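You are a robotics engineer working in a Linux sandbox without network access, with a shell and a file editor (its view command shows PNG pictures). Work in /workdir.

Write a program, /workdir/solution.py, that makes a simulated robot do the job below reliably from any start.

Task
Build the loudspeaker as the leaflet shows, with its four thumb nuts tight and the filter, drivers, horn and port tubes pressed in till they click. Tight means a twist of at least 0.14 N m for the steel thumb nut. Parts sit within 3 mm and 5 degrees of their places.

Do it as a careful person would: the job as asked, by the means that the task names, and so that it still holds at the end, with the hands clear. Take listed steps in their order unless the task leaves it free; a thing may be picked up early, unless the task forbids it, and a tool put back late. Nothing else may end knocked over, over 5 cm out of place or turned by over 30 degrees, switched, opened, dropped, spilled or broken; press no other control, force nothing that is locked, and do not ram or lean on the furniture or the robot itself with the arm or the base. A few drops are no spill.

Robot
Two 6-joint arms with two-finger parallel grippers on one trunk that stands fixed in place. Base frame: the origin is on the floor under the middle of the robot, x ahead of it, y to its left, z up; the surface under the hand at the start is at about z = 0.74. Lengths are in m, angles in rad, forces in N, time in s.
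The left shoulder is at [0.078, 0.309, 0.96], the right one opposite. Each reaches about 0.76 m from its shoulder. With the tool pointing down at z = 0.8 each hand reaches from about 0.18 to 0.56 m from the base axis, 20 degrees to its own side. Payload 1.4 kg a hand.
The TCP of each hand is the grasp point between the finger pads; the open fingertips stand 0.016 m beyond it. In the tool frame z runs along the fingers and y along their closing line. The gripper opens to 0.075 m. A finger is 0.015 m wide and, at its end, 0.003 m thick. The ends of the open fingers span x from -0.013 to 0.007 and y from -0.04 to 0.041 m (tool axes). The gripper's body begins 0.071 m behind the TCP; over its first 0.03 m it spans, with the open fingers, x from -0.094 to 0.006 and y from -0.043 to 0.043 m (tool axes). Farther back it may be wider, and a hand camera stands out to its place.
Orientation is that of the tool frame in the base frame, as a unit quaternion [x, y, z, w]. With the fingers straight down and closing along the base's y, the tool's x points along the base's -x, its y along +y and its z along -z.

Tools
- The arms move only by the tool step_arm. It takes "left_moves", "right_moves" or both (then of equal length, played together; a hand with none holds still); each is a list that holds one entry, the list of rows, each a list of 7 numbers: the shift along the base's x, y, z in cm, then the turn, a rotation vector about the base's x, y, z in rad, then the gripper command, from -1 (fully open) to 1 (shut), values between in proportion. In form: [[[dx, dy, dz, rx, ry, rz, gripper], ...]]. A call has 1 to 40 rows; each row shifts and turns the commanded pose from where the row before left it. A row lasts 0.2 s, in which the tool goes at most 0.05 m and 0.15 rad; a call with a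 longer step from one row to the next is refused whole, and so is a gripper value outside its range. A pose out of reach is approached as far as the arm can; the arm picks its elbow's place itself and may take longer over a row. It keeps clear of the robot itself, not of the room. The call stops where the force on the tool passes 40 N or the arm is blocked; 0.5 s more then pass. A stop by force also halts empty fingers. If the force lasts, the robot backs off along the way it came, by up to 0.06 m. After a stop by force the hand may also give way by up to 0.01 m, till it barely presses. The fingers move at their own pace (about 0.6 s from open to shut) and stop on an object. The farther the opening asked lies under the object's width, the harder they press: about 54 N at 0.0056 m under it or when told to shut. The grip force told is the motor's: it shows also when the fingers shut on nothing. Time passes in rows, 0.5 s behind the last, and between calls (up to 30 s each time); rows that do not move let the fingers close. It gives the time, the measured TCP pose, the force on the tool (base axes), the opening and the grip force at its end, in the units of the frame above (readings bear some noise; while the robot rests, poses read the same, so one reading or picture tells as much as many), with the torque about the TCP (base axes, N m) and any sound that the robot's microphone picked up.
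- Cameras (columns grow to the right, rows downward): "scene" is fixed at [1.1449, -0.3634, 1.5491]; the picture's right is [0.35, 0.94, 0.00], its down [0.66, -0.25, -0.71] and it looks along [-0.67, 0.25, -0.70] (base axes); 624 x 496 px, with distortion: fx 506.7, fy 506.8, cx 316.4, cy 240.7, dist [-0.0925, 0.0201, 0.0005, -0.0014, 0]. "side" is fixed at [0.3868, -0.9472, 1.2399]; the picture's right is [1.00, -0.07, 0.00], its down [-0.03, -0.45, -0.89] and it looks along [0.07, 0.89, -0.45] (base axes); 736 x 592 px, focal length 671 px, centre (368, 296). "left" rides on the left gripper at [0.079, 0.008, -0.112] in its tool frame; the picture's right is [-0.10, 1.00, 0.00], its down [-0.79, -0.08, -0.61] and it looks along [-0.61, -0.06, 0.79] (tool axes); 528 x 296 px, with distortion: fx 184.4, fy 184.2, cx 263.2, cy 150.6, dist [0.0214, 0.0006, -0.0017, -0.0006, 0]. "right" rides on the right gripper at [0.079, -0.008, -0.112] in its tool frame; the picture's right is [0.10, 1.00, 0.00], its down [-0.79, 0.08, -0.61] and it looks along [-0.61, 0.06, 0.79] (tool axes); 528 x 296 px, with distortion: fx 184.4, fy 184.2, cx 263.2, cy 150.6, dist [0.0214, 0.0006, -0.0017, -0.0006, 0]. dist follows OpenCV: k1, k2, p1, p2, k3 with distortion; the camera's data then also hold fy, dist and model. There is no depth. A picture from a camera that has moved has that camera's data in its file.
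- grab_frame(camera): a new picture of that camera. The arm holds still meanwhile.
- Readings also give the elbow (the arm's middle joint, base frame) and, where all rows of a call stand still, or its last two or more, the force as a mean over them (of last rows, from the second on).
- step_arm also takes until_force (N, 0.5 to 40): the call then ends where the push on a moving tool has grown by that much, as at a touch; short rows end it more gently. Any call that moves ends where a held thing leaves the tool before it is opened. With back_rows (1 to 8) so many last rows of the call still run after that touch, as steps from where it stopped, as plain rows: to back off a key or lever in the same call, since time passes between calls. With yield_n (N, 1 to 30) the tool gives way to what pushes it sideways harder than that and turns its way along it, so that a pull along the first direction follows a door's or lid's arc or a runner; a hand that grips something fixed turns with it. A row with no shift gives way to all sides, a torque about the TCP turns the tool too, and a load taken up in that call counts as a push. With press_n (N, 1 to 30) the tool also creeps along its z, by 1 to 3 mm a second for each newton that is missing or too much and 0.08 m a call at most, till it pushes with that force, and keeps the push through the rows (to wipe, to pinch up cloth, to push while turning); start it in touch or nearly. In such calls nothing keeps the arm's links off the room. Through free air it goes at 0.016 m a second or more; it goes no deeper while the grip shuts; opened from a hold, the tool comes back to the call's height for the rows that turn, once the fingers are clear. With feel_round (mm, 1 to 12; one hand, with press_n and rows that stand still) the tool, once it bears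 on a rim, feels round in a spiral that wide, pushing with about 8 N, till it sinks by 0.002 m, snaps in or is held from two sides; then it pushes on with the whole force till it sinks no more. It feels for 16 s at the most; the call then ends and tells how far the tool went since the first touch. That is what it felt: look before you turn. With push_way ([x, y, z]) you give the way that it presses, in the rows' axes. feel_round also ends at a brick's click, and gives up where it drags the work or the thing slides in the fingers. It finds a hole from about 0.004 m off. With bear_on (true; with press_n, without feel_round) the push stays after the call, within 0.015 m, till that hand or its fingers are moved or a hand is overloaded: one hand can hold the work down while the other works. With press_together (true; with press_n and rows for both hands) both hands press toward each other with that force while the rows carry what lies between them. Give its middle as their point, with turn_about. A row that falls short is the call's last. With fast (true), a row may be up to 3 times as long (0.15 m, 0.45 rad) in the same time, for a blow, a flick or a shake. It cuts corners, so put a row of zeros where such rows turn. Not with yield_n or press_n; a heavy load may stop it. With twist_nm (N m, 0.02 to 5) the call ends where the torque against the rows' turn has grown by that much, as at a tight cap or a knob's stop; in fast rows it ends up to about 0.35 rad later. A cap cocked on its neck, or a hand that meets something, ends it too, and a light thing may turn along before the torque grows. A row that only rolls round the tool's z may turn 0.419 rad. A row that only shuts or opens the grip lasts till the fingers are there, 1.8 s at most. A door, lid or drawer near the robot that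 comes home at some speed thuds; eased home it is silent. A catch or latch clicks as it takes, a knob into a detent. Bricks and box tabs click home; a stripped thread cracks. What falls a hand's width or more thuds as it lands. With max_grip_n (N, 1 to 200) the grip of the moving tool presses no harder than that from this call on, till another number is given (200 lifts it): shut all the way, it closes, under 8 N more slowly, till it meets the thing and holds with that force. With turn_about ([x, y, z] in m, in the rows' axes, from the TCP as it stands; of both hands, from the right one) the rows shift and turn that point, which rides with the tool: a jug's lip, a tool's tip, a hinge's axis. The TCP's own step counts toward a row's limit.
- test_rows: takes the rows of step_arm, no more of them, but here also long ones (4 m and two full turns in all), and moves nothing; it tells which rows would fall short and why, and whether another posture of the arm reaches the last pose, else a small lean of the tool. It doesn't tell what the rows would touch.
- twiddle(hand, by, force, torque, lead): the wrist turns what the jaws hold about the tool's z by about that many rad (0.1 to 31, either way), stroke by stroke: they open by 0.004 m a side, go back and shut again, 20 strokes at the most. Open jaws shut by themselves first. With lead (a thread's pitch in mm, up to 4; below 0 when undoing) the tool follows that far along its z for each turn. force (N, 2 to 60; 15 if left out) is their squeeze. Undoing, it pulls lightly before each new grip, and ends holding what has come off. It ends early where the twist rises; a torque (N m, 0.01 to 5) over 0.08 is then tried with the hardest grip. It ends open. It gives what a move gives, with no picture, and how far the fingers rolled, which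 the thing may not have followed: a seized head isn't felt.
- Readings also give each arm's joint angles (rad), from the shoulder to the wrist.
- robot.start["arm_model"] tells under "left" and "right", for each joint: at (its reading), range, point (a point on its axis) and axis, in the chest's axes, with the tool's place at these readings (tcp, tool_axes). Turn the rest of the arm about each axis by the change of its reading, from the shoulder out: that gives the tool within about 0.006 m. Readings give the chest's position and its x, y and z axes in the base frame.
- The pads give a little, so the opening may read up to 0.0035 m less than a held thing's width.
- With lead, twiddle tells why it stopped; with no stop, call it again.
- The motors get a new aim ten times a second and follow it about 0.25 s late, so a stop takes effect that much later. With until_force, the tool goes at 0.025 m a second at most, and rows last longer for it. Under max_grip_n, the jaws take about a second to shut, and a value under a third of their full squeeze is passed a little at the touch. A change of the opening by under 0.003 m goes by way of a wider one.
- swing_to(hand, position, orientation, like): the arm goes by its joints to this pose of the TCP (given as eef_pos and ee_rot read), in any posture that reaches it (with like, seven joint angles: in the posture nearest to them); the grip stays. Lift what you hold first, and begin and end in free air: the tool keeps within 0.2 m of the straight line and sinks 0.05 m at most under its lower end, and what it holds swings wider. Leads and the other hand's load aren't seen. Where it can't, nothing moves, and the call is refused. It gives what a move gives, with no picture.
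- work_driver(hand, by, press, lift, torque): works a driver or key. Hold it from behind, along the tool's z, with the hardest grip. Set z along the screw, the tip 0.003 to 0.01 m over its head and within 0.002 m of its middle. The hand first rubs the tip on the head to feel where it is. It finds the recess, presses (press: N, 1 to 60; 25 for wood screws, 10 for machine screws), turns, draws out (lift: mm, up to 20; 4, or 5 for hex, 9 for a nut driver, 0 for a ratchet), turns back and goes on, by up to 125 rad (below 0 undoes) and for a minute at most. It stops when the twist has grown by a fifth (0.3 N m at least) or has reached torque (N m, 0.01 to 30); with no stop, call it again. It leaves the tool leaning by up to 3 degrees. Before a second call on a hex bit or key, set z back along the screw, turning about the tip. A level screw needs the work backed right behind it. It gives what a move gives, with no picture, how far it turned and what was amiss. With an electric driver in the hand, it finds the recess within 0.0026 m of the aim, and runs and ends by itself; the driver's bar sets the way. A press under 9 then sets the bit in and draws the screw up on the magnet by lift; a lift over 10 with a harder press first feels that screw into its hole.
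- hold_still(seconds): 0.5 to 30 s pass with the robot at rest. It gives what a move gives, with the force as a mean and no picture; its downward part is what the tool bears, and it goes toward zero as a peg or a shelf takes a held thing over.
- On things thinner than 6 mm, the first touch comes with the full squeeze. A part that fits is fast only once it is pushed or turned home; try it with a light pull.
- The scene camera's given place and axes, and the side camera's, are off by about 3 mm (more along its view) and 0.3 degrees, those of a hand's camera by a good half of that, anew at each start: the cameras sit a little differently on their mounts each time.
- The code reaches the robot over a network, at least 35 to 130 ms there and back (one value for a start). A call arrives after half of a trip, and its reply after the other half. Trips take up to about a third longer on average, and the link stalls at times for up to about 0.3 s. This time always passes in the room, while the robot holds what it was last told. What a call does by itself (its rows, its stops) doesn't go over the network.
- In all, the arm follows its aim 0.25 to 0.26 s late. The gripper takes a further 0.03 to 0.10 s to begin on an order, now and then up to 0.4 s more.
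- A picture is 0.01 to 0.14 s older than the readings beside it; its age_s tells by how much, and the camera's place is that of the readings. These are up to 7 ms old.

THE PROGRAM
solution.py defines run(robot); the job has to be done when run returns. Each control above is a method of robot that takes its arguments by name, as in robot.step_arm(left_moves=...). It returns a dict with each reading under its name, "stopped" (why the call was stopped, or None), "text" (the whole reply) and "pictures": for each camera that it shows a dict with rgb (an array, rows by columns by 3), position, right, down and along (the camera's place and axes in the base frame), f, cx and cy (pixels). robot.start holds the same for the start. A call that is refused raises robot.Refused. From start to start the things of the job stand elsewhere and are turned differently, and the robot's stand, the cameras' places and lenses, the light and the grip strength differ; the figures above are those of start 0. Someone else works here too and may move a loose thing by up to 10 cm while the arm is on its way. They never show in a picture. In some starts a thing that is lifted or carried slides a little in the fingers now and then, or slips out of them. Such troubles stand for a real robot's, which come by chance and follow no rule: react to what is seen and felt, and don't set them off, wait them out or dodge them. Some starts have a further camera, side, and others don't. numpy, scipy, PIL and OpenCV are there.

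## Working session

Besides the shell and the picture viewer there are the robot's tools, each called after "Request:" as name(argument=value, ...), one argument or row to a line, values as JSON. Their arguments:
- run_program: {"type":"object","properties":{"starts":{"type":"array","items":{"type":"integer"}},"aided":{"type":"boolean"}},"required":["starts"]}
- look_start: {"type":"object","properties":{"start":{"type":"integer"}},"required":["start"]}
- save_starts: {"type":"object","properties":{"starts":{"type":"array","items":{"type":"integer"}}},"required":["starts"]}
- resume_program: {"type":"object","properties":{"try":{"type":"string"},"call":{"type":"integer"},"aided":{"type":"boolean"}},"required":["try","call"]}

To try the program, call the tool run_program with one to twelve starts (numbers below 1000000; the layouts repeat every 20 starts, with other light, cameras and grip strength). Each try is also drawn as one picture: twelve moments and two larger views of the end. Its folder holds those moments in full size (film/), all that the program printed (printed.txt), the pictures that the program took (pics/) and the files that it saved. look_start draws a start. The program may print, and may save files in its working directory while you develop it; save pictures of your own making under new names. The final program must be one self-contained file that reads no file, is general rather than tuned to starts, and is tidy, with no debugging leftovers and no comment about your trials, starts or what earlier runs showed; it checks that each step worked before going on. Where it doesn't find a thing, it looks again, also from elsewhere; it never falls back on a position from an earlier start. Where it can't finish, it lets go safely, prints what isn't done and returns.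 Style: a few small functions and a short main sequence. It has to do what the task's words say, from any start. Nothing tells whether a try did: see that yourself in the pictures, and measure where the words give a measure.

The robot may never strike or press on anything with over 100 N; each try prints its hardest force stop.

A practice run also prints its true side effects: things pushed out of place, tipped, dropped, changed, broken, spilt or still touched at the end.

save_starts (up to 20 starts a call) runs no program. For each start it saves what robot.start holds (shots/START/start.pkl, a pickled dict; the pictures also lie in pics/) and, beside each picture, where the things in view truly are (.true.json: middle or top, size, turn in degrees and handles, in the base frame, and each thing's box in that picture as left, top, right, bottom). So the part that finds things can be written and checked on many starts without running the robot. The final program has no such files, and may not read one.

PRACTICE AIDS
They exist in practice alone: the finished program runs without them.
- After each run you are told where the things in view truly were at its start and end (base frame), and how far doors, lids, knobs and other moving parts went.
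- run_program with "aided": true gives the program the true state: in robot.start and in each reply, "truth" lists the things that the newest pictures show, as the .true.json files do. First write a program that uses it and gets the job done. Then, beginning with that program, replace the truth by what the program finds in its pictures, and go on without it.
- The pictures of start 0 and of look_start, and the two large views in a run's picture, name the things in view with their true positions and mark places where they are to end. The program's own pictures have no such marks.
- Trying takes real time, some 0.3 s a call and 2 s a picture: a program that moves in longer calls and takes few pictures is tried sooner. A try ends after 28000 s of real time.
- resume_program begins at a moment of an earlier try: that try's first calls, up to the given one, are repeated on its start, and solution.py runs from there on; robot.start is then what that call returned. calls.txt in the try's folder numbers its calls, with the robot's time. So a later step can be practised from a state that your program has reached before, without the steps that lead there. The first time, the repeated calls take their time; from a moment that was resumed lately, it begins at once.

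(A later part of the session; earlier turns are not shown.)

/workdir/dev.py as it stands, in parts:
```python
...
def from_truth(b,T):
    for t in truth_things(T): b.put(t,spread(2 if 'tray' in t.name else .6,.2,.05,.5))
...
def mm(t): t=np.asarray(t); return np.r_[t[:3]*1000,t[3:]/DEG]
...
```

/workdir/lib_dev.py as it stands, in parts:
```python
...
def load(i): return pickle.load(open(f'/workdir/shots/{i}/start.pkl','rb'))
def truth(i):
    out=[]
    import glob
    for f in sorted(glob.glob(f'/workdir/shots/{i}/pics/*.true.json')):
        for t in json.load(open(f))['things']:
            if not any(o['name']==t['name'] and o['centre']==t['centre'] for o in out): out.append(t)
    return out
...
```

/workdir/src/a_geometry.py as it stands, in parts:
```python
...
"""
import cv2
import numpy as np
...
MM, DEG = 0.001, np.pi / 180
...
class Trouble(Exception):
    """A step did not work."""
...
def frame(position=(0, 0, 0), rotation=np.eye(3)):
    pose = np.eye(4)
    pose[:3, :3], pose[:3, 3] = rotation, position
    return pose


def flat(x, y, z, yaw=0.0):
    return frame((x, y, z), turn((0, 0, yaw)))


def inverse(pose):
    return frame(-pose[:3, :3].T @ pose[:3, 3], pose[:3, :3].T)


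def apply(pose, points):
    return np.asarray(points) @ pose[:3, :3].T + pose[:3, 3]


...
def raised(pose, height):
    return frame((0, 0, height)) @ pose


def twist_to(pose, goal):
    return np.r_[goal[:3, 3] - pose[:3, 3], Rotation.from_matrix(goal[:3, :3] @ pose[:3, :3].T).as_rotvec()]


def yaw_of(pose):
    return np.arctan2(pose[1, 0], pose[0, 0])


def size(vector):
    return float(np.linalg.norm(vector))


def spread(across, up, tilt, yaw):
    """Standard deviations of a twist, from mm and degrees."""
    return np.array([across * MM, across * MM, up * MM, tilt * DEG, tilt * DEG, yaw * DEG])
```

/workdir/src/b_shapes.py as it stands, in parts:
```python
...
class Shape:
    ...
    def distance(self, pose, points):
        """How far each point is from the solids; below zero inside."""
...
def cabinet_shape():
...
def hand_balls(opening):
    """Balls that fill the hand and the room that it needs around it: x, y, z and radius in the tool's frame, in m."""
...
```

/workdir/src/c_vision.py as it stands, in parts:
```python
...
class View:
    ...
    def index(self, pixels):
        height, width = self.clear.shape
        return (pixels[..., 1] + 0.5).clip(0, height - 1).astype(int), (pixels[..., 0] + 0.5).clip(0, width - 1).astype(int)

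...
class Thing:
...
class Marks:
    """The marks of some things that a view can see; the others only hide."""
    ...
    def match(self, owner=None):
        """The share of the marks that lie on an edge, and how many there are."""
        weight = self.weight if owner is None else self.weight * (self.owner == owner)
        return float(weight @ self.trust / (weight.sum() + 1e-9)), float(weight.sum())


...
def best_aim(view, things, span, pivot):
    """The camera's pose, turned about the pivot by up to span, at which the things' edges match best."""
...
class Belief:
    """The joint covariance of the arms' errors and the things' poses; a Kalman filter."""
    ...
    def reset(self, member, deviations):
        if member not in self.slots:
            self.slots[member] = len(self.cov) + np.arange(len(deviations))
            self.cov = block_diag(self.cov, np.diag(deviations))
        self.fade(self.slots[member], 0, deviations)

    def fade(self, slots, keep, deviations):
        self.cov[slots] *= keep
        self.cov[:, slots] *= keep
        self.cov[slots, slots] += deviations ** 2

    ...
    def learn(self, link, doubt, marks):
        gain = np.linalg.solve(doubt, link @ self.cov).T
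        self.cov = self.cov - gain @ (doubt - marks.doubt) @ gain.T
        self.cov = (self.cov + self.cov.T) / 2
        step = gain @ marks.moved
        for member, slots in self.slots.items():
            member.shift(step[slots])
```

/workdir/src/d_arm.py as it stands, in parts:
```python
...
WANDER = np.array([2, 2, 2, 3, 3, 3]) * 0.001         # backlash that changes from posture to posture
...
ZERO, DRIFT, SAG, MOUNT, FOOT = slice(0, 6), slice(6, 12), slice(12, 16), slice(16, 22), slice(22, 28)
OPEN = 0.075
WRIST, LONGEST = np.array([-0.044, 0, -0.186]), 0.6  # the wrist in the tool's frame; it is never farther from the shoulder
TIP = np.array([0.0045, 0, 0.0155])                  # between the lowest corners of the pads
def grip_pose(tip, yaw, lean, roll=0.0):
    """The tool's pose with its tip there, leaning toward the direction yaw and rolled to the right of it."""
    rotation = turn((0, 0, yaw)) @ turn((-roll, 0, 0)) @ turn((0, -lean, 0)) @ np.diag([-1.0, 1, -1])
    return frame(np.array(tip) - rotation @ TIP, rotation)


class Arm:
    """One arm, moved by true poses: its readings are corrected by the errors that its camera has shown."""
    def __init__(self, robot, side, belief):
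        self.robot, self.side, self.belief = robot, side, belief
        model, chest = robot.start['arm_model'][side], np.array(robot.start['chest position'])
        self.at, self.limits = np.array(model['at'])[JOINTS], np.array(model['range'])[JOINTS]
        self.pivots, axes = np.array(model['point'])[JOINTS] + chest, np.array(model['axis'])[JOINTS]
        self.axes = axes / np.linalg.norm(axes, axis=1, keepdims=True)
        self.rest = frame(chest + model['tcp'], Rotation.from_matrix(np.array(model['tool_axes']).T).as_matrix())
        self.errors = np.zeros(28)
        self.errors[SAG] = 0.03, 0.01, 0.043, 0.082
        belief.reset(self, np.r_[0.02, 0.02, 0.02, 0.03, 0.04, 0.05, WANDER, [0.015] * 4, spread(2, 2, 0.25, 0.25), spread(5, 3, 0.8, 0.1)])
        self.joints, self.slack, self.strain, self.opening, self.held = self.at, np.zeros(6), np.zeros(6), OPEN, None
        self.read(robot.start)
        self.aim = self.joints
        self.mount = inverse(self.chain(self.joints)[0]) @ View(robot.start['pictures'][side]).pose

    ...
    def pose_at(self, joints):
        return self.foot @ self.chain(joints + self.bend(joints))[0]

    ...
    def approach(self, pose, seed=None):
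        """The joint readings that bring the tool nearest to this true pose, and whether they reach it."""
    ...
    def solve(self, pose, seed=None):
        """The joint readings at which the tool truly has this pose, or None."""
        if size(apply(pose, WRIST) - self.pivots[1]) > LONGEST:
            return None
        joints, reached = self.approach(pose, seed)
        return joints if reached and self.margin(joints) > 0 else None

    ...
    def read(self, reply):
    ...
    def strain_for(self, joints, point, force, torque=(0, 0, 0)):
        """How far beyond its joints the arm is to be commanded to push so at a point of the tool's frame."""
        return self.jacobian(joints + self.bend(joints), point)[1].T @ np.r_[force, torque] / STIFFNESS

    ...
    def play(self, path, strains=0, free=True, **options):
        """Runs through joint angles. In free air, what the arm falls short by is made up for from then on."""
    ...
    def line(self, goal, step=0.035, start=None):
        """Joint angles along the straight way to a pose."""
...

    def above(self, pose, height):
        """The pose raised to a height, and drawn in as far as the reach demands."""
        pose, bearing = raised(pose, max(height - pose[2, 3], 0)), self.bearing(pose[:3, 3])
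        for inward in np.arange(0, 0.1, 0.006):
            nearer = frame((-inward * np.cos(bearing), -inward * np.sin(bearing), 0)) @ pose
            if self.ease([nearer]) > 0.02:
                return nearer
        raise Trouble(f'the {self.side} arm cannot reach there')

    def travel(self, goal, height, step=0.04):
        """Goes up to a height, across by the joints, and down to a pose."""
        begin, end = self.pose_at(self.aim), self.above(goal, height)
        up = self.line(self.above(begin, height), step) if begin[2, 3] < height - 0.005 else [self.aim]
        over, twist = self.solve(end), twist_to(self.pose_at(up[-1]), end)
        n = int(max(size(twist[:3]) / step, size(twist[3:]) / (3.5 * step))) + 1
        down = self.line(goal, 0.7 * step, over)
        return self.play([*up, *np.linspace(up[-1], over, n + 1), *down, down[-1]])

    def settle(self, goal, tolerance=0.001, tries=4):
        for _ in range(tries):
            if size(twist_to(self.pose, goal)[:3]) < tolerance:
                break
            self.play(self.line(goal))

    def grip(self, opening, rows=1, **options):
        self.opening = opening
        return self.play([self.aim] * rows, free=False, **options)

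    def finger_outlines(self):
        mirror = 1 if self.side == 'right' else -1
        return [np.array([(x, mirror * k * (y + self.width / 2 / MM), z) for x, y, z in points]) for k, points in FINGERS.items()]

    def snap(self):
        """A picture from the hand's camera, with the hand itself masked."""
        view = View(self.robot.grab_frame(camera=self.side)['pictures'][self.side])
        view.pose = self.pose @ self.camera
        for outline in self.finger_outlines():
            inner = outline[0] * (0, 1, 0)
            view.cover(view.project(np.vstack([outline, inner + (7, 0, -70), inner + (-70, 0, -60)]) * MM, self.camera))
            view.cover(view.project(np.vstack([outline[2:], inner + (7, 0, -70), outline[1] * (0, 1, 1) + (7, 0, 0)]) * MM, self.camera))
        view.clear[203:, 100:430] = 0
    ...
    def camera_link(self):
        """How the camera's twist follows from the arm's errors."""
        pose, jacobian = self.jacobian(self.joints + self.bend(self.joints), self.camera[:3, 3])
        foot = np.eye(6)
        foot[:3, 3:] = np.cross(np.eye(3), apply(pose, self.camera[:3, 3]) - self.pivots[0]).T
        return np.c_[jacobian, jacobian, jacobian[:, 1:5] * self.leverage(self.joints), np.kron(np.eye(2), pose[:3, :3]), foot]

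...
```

```bash
cd /workdir && python - <<'EOF'
p='/workdir/src/d_arm.py'; s=open(p).read()
s=s.replace("WRIST, LONGEST = np.array([-0.044, 0, -0.186]), 0.6  # the wrist in the tool's frame; it is never farther from the shoulder","WRIST, LONGEST = (-0.044, 0, -0.24), 0.55            # the wrist in the tool's frame, and how far it can get from the foot")
s=s.replace("if size(apply(pose, WRIST) - self.pivots[1]) > LONGEST:","if size(apply(pose, WRIST) - self.pivots[0] - (0, 0, 0.04)) > LONGEST:")
old=s[s.index("    def above(self"):s.index("    def finger_outlines")]
new='''    def above(self, pose, height):
        """The pose raised to a height, and drawn in as far as the reach demands."""
        pose, bearing = raised(pose, max(height - pose[2, 3], 0)), self.bearing(pose[:3, 3])
        for inward in np.arange(0, 0.12, 0.004):
            nearer = frame((-inward * np.cos(bearing), -inward * np.sin(bearing), 0)) @ pose
            if self.ease([nearer]) > 0.005:
                return nearer
        raise Trouble(f'the {self.side} arm cannot reach there')

    def rise(self, height, step=0.03):
        """Joint angles along the way straight up to a height."""
        path, pose = [self.aim], self.pose_at(self.aim)
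        for level in np.linspace(pose[2, 3], height, int(np.ceil(max(height - pose[2, 3], 0) / step)) + 1)[1:]:
            path.append(self.solve(self.above(pose, level)))
        return path

    def travel(self, goal, height, step=0.04):
        """Goes up to a height, across by the joints, and down to a pose."""
        up = self.rise(height)
        down = [self.solve(self.above(goal, level)) for level in np.linspace(max(height, goal[2, 3]), goal[2, 3], 4)]
        twist = twist_to(self.pose_at(up[-1]), self.pose_at(down[0]))
        across = np.linspace(up[-1], down[0], int(max(size(twist[:3]) / step, size(twist[3:]) / (3.5 * step))) + 2)
        for joints in across[1:-1]:
            joints[1] -= max(height - self.pose_at(joints)[2, 3], 0) / 0.4
        return self.play([*up[1:], *across[1:], *down[1:], down[-1]])

    def settle(self, goal, tolerance=0.0015, tries=3):
        for _ in range(tries):
            if size(twist_to(self.pose, goal)[:3]) < tolerance:
                break
            self.play(self.line(goal))

    def push(self, poses, forces, point, **options):
        """Leads the tool through poses while a point of its frame pushes down with these forces."""
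        path = [self.aim]
        for pose in poses:
            path.append(self.approach(pose, path[-1])[0])
        strains = [self.strain_for(joints, point, (0, 0, -force)) for joints, force in zip(path[1:], np.broadcast_to(forces, len(poses)))]
        return self.play(path[1:], strains, free=False, **options)

    def grip(self, opening, squeeze=200):
        self.opening = opening
        return self.play([self.aim], free=False, max_grip_n=squeeze)

'''
s=s.replace(old,new)
open(p,'w').write(s)
EOF
cat > src/e_bench.py <<'EOF'
# ---------------------------------------------------------------- what lies on the bench

TABLE, TRAY = 0.74, 0.748
SURE, LOOSE = spread(0.3, 0.2, 0.05, 0.2), spread(2, 1.5, 1.5, 2)


class Bench:
    """The two arms and the things that stand about."""

    def __init__(self, robot):
        self.robot, self.belief, self.things = robot, Belief(), []
        self.arms = self.left, self.right = [Arm(robot, side, self.belief) for side in ('left', 'right')]

    def put(self, thing, deviations):
        if thing not in self.things:
            self.things.append(thing)
        self.belief.reset(thing, deviations)
        return thing

    def named(self, name):
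        return [thing for thing in self.things if thing.name == name]

    def room(self, pose, opening, without=None):
        """How much room the hand has to spare at a pose."""
        balls = hand_balls(opening)
        points = apply(pose, balls[:, :3])
        gaps = [t.shape.distance(t.pose, points) for t in self.things if t is not without and size(t.pose[:3, 3] - pose[:3, 3]) < 0.4]
        return (np.min(gaps + [points[:, 2] - TABLE], axis=0) - balls[:, 3]).min()

    def look(self, arm, view=None):
        """Takes a picture and corrects the arm's errors and the things' poses by it."""
        view = view or arm.snap()
        seen = np.bincount(Marks(view, self.things).owner, minlength=len(self.things))
        things = [thing for thing, count in zip(self.things, seen) if count > 3]
        others = [t for t in self.things if t not in things] + ([Thing(arm.held.name, arm.pose @ arm.hold)] if arm.held else [])
        view.match = {}
        if not things:
            return view
        link, prior = self.belief.link(arm, arm.camera_link(), things), [view.pose] + [t.pose for t in things]
        noise = np.r_[spread(0.3, 0.3, 0.06, 0.06), np.tile(spread(0.25, 0.25, 0.08, 0.08), len(things))]
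        best = None
        for attempt in range(2):
            doubt = link @ self.belief.cov @ link.T + np.diag(noise ** 2)
            unsure, view.pose = np.sqrt(np.diag(doubt)[3:6].max()), prior[0]
            if unsure > 0.01:
                view.pose = best_aim(view, things, min(3 * unsure, 0.13), apply(arm.pose, (0, 0, -0.2)))
            marks = fit(view, [Thing(t.name, t.pose, t.shape) for t in things], doubt, (7, 4, 2.5) if unsure > 0.007 else (5, 2.5), others, prior)
            if best is None or marks.match()[0] > best.match()[0] + 0.04:
                best = marks
            if best.match()[0] > 0.82 * arm.usual_match or best.match()[1] < 150:
                break
            kept, self.belief.cov = self.belief.cov, self.belief.cov.copy()
            self.belief.fade(self.belief.slots[arm][DRIFT], 1, 3 * WANDER)
            if attempt and best is not marks:
                self.belief.cov = kept
        view.match, view.marks = {t: best.match(i) for i, t in enumerate(things)}, best
        if best.match()[0] > 0.6 * arm.usual_match:
            self.belief.learn(link, best.doubt_before, best)
        if best.match()[1] > 400:
            arm.usual_match += (0.5 if best.match()[0] > arm.usual_match else 0.05) * (best.match()[0] - arm.usual_match)
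        view.pose = arm.pose @ arm.camera
        return view

    def look_at_held(self, arm, view):
        """Finds how the part sits in the fingers. Between the pads it can only slide and swivel."""
        view_pose, view.pose = view.pose, arm.camera
        others = [Thing(t.name, inverse(arm.pose) @ t.pose, t.shape) for t in self.things]
        swivel = np.r_[np.cross((0, 1, 0), arm.hold[:3, 3] - TIP), 0, 1, 0]
        sag = np.r_[arm.pose[2, :3], 0, 0, 0]
        best = None
        for slide, turned in ((1.2, 1.2), (5, 7)):
            ways = np.vstack([np.diag(spread(0.5, 0.5, 0.5, 0.5)), sag * slide * MM, swivel * turned * DEG, np.eye(6)[0] * slide * MM / 3])
            part = Thing(arm.held.name, arm.hold)
            marks = fit(view, [part], block_diag(np.eye(6) * 1e-10, ways.T @ ways), (slide + 4, 4, 2.5), others, [arm.camera, arm.grasped])
            if best is None or marks.match()[0] > best[0].match()[0] + 0.08:
                best = marks, part.pose, slide
        marks, pose, slide = best
        view.pose, view.held_marks = view_pose, marks
        if marks.match()[0] > 0.65 * arm.usual_match and marks.match()[1] > 10:
            arm.hold = pose
            if slide > 2:
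                arm.grasped = pose
        return marks.match()[0]
EOF
python - <<'EOF'
p='/workdir/src/e_bench.py'; s=open(p).read()
old=s[s.index("        best = None\n        for attempt"):s.index("        view.match, view.marks = {t")]
new='''
        def attempt(cov):
            doubt = link @ cov @ link.T + np.diag(noise ** 2)
            unsure, view.pose = np.sqrt(np.diag(doubt)[3:6].max()), prior[0]
            if unsure > 0.01:
                view.pose = best_aim(view, things, min(3 * unsure, 0.13), apply(arm.pose, (0, 0, -0.2)))
            copies = [Thing(t.name, t.pose, t.shape) for t in things]
            return fit(view, copies, doubt, (7, 4, 2.5) if unsure > 0.007 else (5, 2.5), others, prior), doubt

        best, doubt = attempt(self.belief.cov)
        if best.match()[0] < 0.82 * arm.usual_match and best.match()[1] > 150:
            wider, drift = self.belief.cov.copy(), self.belief.slots[arm][DRIFT]
            wider[drift, drift] += (3 * WANDER) ** 2
            marks, wider_doubt = attempt(wider)
            if marks.match()[0] > best.match()[0] + 0.08:
                best, doubt, self.belief.cov = marks, wider_doubt, wider
'''
s=s.replace(old,new).replace("best.doubt_before","doubt")
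open(p,'w').write(s)
p='/workdir/src/d_arm.py'; s=open(p).read()
s=s.replace("        self.read(robot.start)\n","        self.hold, self.grasped, self.usual_match = np.eye(4), np.eye(4), 0.72\n        self.read(robot.start)\n")
open(p,'w').write(s)
EOF
cat > src/f_plan.py <<'EOF'
# ---------------------------------------------------------------- choosing how to hold a part

@dataclass
class Kind:
    """How a kind of part is gripped and set in; lengths in mm."""
    width: float          # between the pads
    level: float          # of the fingertips above its foot
    folds: int            # how many turns about the upright look alike
    rise: float           # how far it is lifted to clear its seat
    spare: float = 8      # between each pad and the part when the hand comes down
    yaws: tuple = (0,)    # the ways that the hand may lean
    across: float = 0     # where the pads' middle lies along the part's x
    shifts: tuple = (3,)  # how far the fingertips may stand back from its middle
    rolls: tuple = (0,)
    squeeze: float = 200


KINDS = {'filter': Kind(35.5, 11, 2, 75),
         'brace': Kind(5.5, 54, 2, 72, 11, (90,), rolls=(0, 5, 10, 14, 17, 20, 23, 26)),
         'pad': Kind(50.3, 8, 2, 75, 7, (90,), shifts=(3, 15, 25, 33), rolls=(0, 3, 6, 9, 12)),
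         'baffle': Kind(60.5, -4, 1, 24, 6.5, (90, -90), -34.7),
         'nut': Kind(21, 4, 24, 14, 7),
         'driver': Kind(53.5, 38.5, 24, 42, 7),
         'horn': Kind(49.5, 38.5, 4, 42, 7),
         'port': Kind(31.5, 38, 24, 42, 7)}
LEANS = (12, 18, 6, 23, 0, 27, 31, 34, 37, 40, 43)


def grip_on(kind, yaw, lean, shift, roll=0.0):
    """The tool's pose in the part's frame."""
    tip = flat(kind.across * MM, 0, kind.level * MM, yaw * DEG)
    return tip @ grip_pose((-shift * MM, 0, 0), 0, lean * DEG, roll * DEG)


def fitness(bench, arm, pose, opening, rise, without):
    """From 1 down to 0 or less: how well the arm can come straight down to a pose."""
    ease = arm.ease([pose, raised(pose, rise)]) / 0.05
    return min(ease, 1) if ease <= 0 else min(ease, bench.room(pose, opening, without) / 0.002, 1)


def best_stance(bench, arm, place, kind, grip, rolls, opening, rise, without):
    """The best of the ways to hold a part at that place with that grip: its worth, the part's pose and the tool's."""
    best, bearing = (0, place, None), arm.bearing(place[:3, 3])
    turns = [place @ flat(0, 0, 0, k * 2 * np.pi / kind.folds) for k in range(kind.folds)]
    facing = [np.cos(yaw_of(pose) + grip[0] * DEG - bearing) for pose in turns]
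    ways = [(1 - 0.02 * roll - 0.1 * (1 - cos), pose, roll * np.sign(np.sin(yaw_of(pose) + grip[0] * DEG - bearing)))
            for roll in rolls for pose, cos in zip(turns, facing) if cos > -0.5]
    for worth, pose, roll in sorted(ways, key=lambda way: -way[0]):
        if worth > best[0]:
            tool = pose @ grip_on(kind, *grip, roll)
            best = max(best, (worth * fitness(bench, arm, tool, opening, rise, without), pose, tool), key=lambda way: way[0])
    return best


@dataclass
class Plan:
    worth: float
    grip: np.ndarray      # the tool's pose in the part's frame while it is carried
    source: np.ndarray    # the part's pose, turned as it is to be taken
    take: np.ndarray      # the tool's pose in the part's frame as it is taken
    spin: np.ndarray      # the part's pose in the frame of its goal


def plan_move(bench, arm, part, goal, rise):
    """How the arm can best take the part and set it down at the goal; None if it can't."""
    kind, best = KINDS[part.name], None
    grips = [(1 - 0.015 * i - 0.004 * shift, (yaw, lean, shift)) for i, lean in enumerate(LEANS) for yaw in kind.yaws for shift in kind.shifts]
    for worth, grip in sorted(grips, key=lambda g: -g[0]):
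        least = best.worth if best else 0.02
        if worth <= least:
            break
        rolls = kind.rolls[:3] if part.name == 'pad' else (0,)
        there, pose, tool = best_stance(bench, arm, goal, kind, grip, rolls, (kind.width + 5) * MM, rise, part)
        if worth * there > least:
            here, source, take = best_stance(bench, arm, part.pose, kind, grip, kind.rolls, (kind.width + 2 * kind.spare) * MM, 0.01, part)
            if worth * there * here > least:
                carried = grip_on(kind, *grip)
                best = Plan(worth * there * here, carried, source, inverse(source) @ take, inverse(goal) @ tool @ inverse(carried))
    return best
EOF
sed -i 's/^import cv2$/from dataclasses import dataclass\n\nimport cv2/' src/a_geometry.py
cat > feas.py <<'EOF'
from dev import *
from lib_dev import load,truth
import sys
SE={'filter':[flat(0,0,.012)],'brace':[flat(0,y,.012,np.pi/2) for y in (.032,-.032)],'pad':[flat(0,y,.012) for y in (.106,-.106)],'baffle':[flat(0,0,.078)],
'nut':[flat(x,y,.087) for x,y in ((.046,.181),(-.046,.181),(.046,-.181),(-.046,-.181))],'driver':[flat(.016,y,.051) for y in (-.125,-.063,.063,.125)],'horn':[flat(.016,0,.051)],'port':[flat(-.036,y,.051) for y in (-.094,.094)]}
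def desc(part,p):
    if p is None: return '--'
    return '%.2f/%d/r%d/%d'%(p.worth,round(np.degrees(np.arccos(min(1,-p.grip[2,2])))),np.degrees(abs(np.arcsin(p.take[2,1]))),np.degrees(np.arccos(min(1,p.spin[2,2]))))
for s in map(int,sys.argv[1:]):
    r=type('R',(),{})(); r.start=load(s); b=Bench(r); from_truth(b,truth(s)); cab=b.named('cabinet')[0]; cab.shape=cabinet_shape(); relay=b.named('baffle')[0].pose@flat(0,.08,-.016); t0=time.time()
    out=f'{s} cab {np.round(cab.pose[:2,3]*1e3)} {yaw_of(cab.pose)/DEG:.0f}: '
    for name,seats in SE.items():
        out+='\n   '+name
        for part,seat in zip(sorted(b.named(name),key=lambda t:t.pose[0,3]),seats):
            K=KINDS[name]; rise=min(K.rise,45 if name in('pad','filter') else 99)*MM; first=b.left if part.pose[1,3]>0 else b.right; second=b.right if first is b.left else b.left
            p=plan_move(b,first,part,cab.pose@seat,rise); out+='  '+desc(part,p)
            if p is None or p.worth<.7:
              if name in('nut','driver','horn','port'):
                out+='('+desc(part,plan_move(b,first,part,relay,.01)); part.pose=relay; out+=' > '+desc(part,plan_move(b,second,part,cab.pose@seat,rise))+')'
            b.things.remove(part); cab.shape.fitted.append((part.shape,seat))
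    print(out,'  %.1fs'%(time.time()-t0))
EOF
python feas.py 0 1 4; python - <<'EOF'
import sys; sys.path.insert(0,'/workdir')
from lib_dev import *
for s in range(20):
    T=truth(s); g=lambda n:[t for t in T if n in t['name']]
    c=g('cabinet')[0]; print(s,c['centre'][:2],c['yaw']+90,'baffle',g('baffle')[0]['centre'][:2],g('baffle')[0]['yaw']+90,'horn',g('horn')[0]['centre'][:2],g('horn')[0]['yaw']+90,'brace',max(t['centre'][:2] for t in g('brace')),g('brace')[0]['yaw']+90)
EOF
```

```text
0 cab [557. -80.] -4: 
   filter  0.96/18/r0/0
   brace  0.65/27/r10/0  0.48/23/r20/0
   pad  0.09/37/r0/0  0.84/12/r0/0
   baffle  0.89/12/r0/0
   nut  --(0.99/12/r0/0 > 0.91/27/r0/0)  0.88/34/r0/0  0.97/18/r0/0  0.99/12/r0/0
   driver  --(0.99/12/r0/0 > 0.97/18/r0/0)  --(0.99/12/r0/0 > 0.97/18/r0/0)  0.88/34/r0/0  0.91/27/r0/0
   horn  --(0.89/27/r0/0 > 0.88/27/r0/0)
   port  0.81/43/r0/0  0.85/27/r0/0   3.8s
1 cab [545. -83.] 0: 
   filter  0.96/18/r0/0
   brace  0.67/23/r10/0  0.48/23/r20/0
   pad  0.37/34/r0/0  0.83/12/r0/0
   baffle  0.89/12/r0/0
   nut  0.75/43/r0/0  0.90/31/r0/0  0.97/18/r0/0  0.99/12/r0/0
   driver  --(0.99/12/r0/0 > 0.99/12/r0/0)  --(0.99/12/r0/0 > 0.97/18/r0/0)  0.90/31/r0/0  0.94/23/r0/0
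   horn  --(0.88/31/r0/0 > 0.91/23/r0/0)
   port  0.81/43/r0/0  0.83/34/r0/0   3.0s
4 cab [559. -70.] 5: 
   filter  0.96/18/r0/0
   brace  0.65/27/r10/0  0.49/23/r20/0
   pad  --  0.83/12/r0/0
   baffle  0.88/12/r0/0
   nut  --(0.99/12/r0/0 > 0.94/23/r0/0)  0.90/31/r0/0  0.94/23/r0/0  0.99/12/r0/0
   driver  --(0.99/12/r0/0 > 0.97/18/r0/0)  --(0.99/12/r0/0 > 0.94/23/r0/0)  0.90/31/r0/0  0.94/23/r0/0
   horn  --(0.89/27/r0/0 > 0.89/27/r0/0)
   port  --(0.91/27/r0/0 > 0.89/12/r0/0)  0.85/27/r0/0   2.9s
0 [0.557, -0.08] -4.0 baffle [0.396, -0.081] -1.0 horn [0.645, 0.25] 0.0 brace [0.67, -0.405] 0.0
1 [0.545, -0.083] 0.0 baffle [0.389, -0.074] -1.0 horn [0.667, 0.242] 0.0 brace [0.67, -0.405] 0.0
2 [0.543, -0.075] -4.0 baffle [0.383, -0.08] 0.0 horn [0.645, 0.25] 0.0 brace [0.67, -0.405] 0.0
3 [0.544, -0.078] -3.0 baffle [0.383, -0.08] 0.0 horn [0.642, 0.246] 1.0 brace [0.67, -0.405] 0.0
4 [0.559, -0.07] 5.0 baffle [0.384, -0.089] 1.0 horn [0.645, 0.25] 0.0 brace [0.67, -0.405] 0.0
5 [0.543, -0.07] -3.0 baffle [0.379, -0.093] 0.0 horn [0.634, 0.246] 0.0 brace [0.67, -0.405] 0.0
6 [0.553, -0.068] -1.0 baffle [0.384, -0.078] -2.0 horn [0.645, 0.25] 0.0 brace [0.67, -0.405] 0.0
7 [0.541, -0.073] 0.0 baffle [0.383, -0.08] 0.0 horn [0.653, 0.245] -1.0 brace [0.667, -0.406] 1.0
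8 [0.542, -0.073] 0.0 baffle [0.39, -0.077] 1.0 horn [0.645, 0.25] 0.0 brace [0.67, -0.405] 0.0
9 [0.55, -0.08] 0.0 baffle [0.383, -0.08] 0.0 horn [0.645, 0.25] 0.0 brace [0.67, -0.405] 0.0
10 [0.562, -0.083] 8.0 baffle [0.383, -0.08] 0.0 horn [0.66, 0.245] 3.0 brace [0.665, -0.405] -1.0
11 [0.554, -0.075] -5.0 baffle [0.38, -0.078] 1.0 horn [0.645, 0.25] 0.0 brace [0.67, -0.405] 0.0
12 [0.547, -0.082] 3.0 baffle [0.383, -0.08] 0.0 horn [0.653, 0.238] 0.0 brace [0.67, -0.405] 0.0
13 [0.536, -0.074] -2.0 baffle [0.383, -0.08] 0.0 horn [0.645, 0.25] 0.0 brace [0.67, -0.405] 0.0
14 [0.546, -0.076] -5.0 baffle [0.38, -0.09] -1.0 horn [0.645, 0.25] 0.0 brace [0.67, -0.405] 0.0
15 [0.556, -0.077] 7.0 baffle [0.383, -0.08] 0.0 horn [0.645, 0.25] 0.0 brace [0.67, -0.405] 0.0
16 [0.55, -0.082] 1.0 baffle [0.387, -0.085] 0.0 horn [0.635, 0.241] 0.0 brace [0.67, -0.405] 0.0
17 [0.553, -0.076] -2.0 baffle [0.381, -0.076] 0.0 horn [0.645, 0.25] 0.0 brace [0.67, -0.405] 0.0
18 [0.559, -0.083] -7.0 baffle [0.383, -0.08] 0.0 horn [0.645, 0.25] 0.0 brace [0.67, -0.405] 0.0
19 [0.563, -0.069] -5.0 baffle [0.383, -0.08] 0.0 horn [0.645, 0.25] 0.0 brace [0.67, -0.405] 0.0
```

```bash
cd /workdir; ls -la . src; wc -l src/*.py *.py
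```

```text
.:
total 1468
drwxr-xr-x 10 agent agent    4096 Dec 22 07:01 .
drwxr-xr-x 22 root  root     4096 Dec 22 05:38 ..
drwxr-xr-x  2 agent agent    4096 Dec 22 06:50 __pycache__
-rw-r--r--  1 agent agent    3487 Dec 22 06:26 dev.py
-rw-r--r--  1 agent agent    1685 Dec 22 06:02 dim.pkl
-rw-r--r--  1 agent agent    3691 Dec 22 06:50 exp.py
-rw-r--r--  1 agent agent    1750 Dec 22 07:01 feas.py
-rw-r--r--  1 agent agent    1348 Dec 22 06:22 fing.pkl
-rw-r--r--  1 agent agent    1407 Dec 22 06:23 fing2.pkl
-rw-r--r--  1 agent agent    1228 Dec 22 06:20 fr.py
-rw-r--r--  1 agent agent 1351030 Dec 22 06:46 free.pkl
-rw-r--r--  1 agent agent    1260 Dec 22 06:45 freefit.py
-rw-r--r--  1 agent agent    1446 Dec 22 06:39 jerr.py
-rw-r--r--  1 agent agent    1665 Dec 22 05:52 kin.py
-rw-r--r--  1 agent agent    2163 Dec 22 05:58 lib_dev.py
drwxr-xr-x  2 agent agent    4096 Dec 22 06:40 old
-rw-r--r--  1 agent agent     329 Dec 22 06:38 ov.py
drwxr-xr-x  2 agent agent    4096 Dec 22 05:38 pics
-rw-r--r--  1 agent agent   14902 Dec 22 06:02 poses.pkl
-rw-r--r--  1 agent agent    2248 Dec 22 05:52 rec.py
drwxr-xr-x 28 agent agent    4096 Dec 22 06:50 runs
-rw-r--r--  1 agent agent    5385 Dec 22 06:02 shapes.py
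drwxr-xr-x 22 agent agent    4096 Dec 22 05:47 shots
-rw-r--r--  1 agent agent    1405 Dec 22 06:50 solution.py
drwxr-xr-x  2 agent agent    4096 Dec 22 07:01 src
drwxr-xr-x  3 agent agent    4096 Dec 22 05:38 start0
-rw-r--r--  1 agent agent     338 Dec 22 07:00 t.py
-rw-r--r--  1 agent agent    1341 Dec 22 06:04 t2.py
drwxr-xr-x  2 agent agent    4096 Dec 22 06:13 v
-rw-r--r--  1 agent agent   12962 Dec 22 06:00 vis.py

src:
total 68
drwxr-xr-x  2 agent agent  4096 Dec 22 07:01 .
drwxr-xr-x 10 agent agent  4096 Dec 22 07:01 ..
-rw-r--r--  1 agent agent  1725 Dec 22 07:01 a_geometry.py
-rw-r--r--  1 agent agent  8975 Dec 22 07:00 b_shapes.py
-rw-r--r--  1 agent agent 10238 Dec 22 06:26 c_vision.py
-rw-r--r--  1 agent agent 13472 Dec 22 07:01 d_arm.py
-rw-r--r--  1 agent agent  4440 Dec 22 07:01 e_bench.py
-rw-r--r--  1 agent agent  4168 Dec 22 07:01 f_plan.py
   67 src/a_geometry.py
  212 src/b_shapes.py
  199 src/c_vision.py
  256 src/d_arm.py
   84 src/e_bench.py
   79 src/f_plan.py
   59 dev.py
   62 exp.py
   21 feas.py
   22 fr.py
   19 freefit.py
   25 jerr.py
   33 kin.py
   41 lib_dev.py
    6 ov.py
   45 rec.py
   78 shapes.py
   27 solution.py
    8 t.py
   23 t2.py
  270 vis.py
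 1636 total
```

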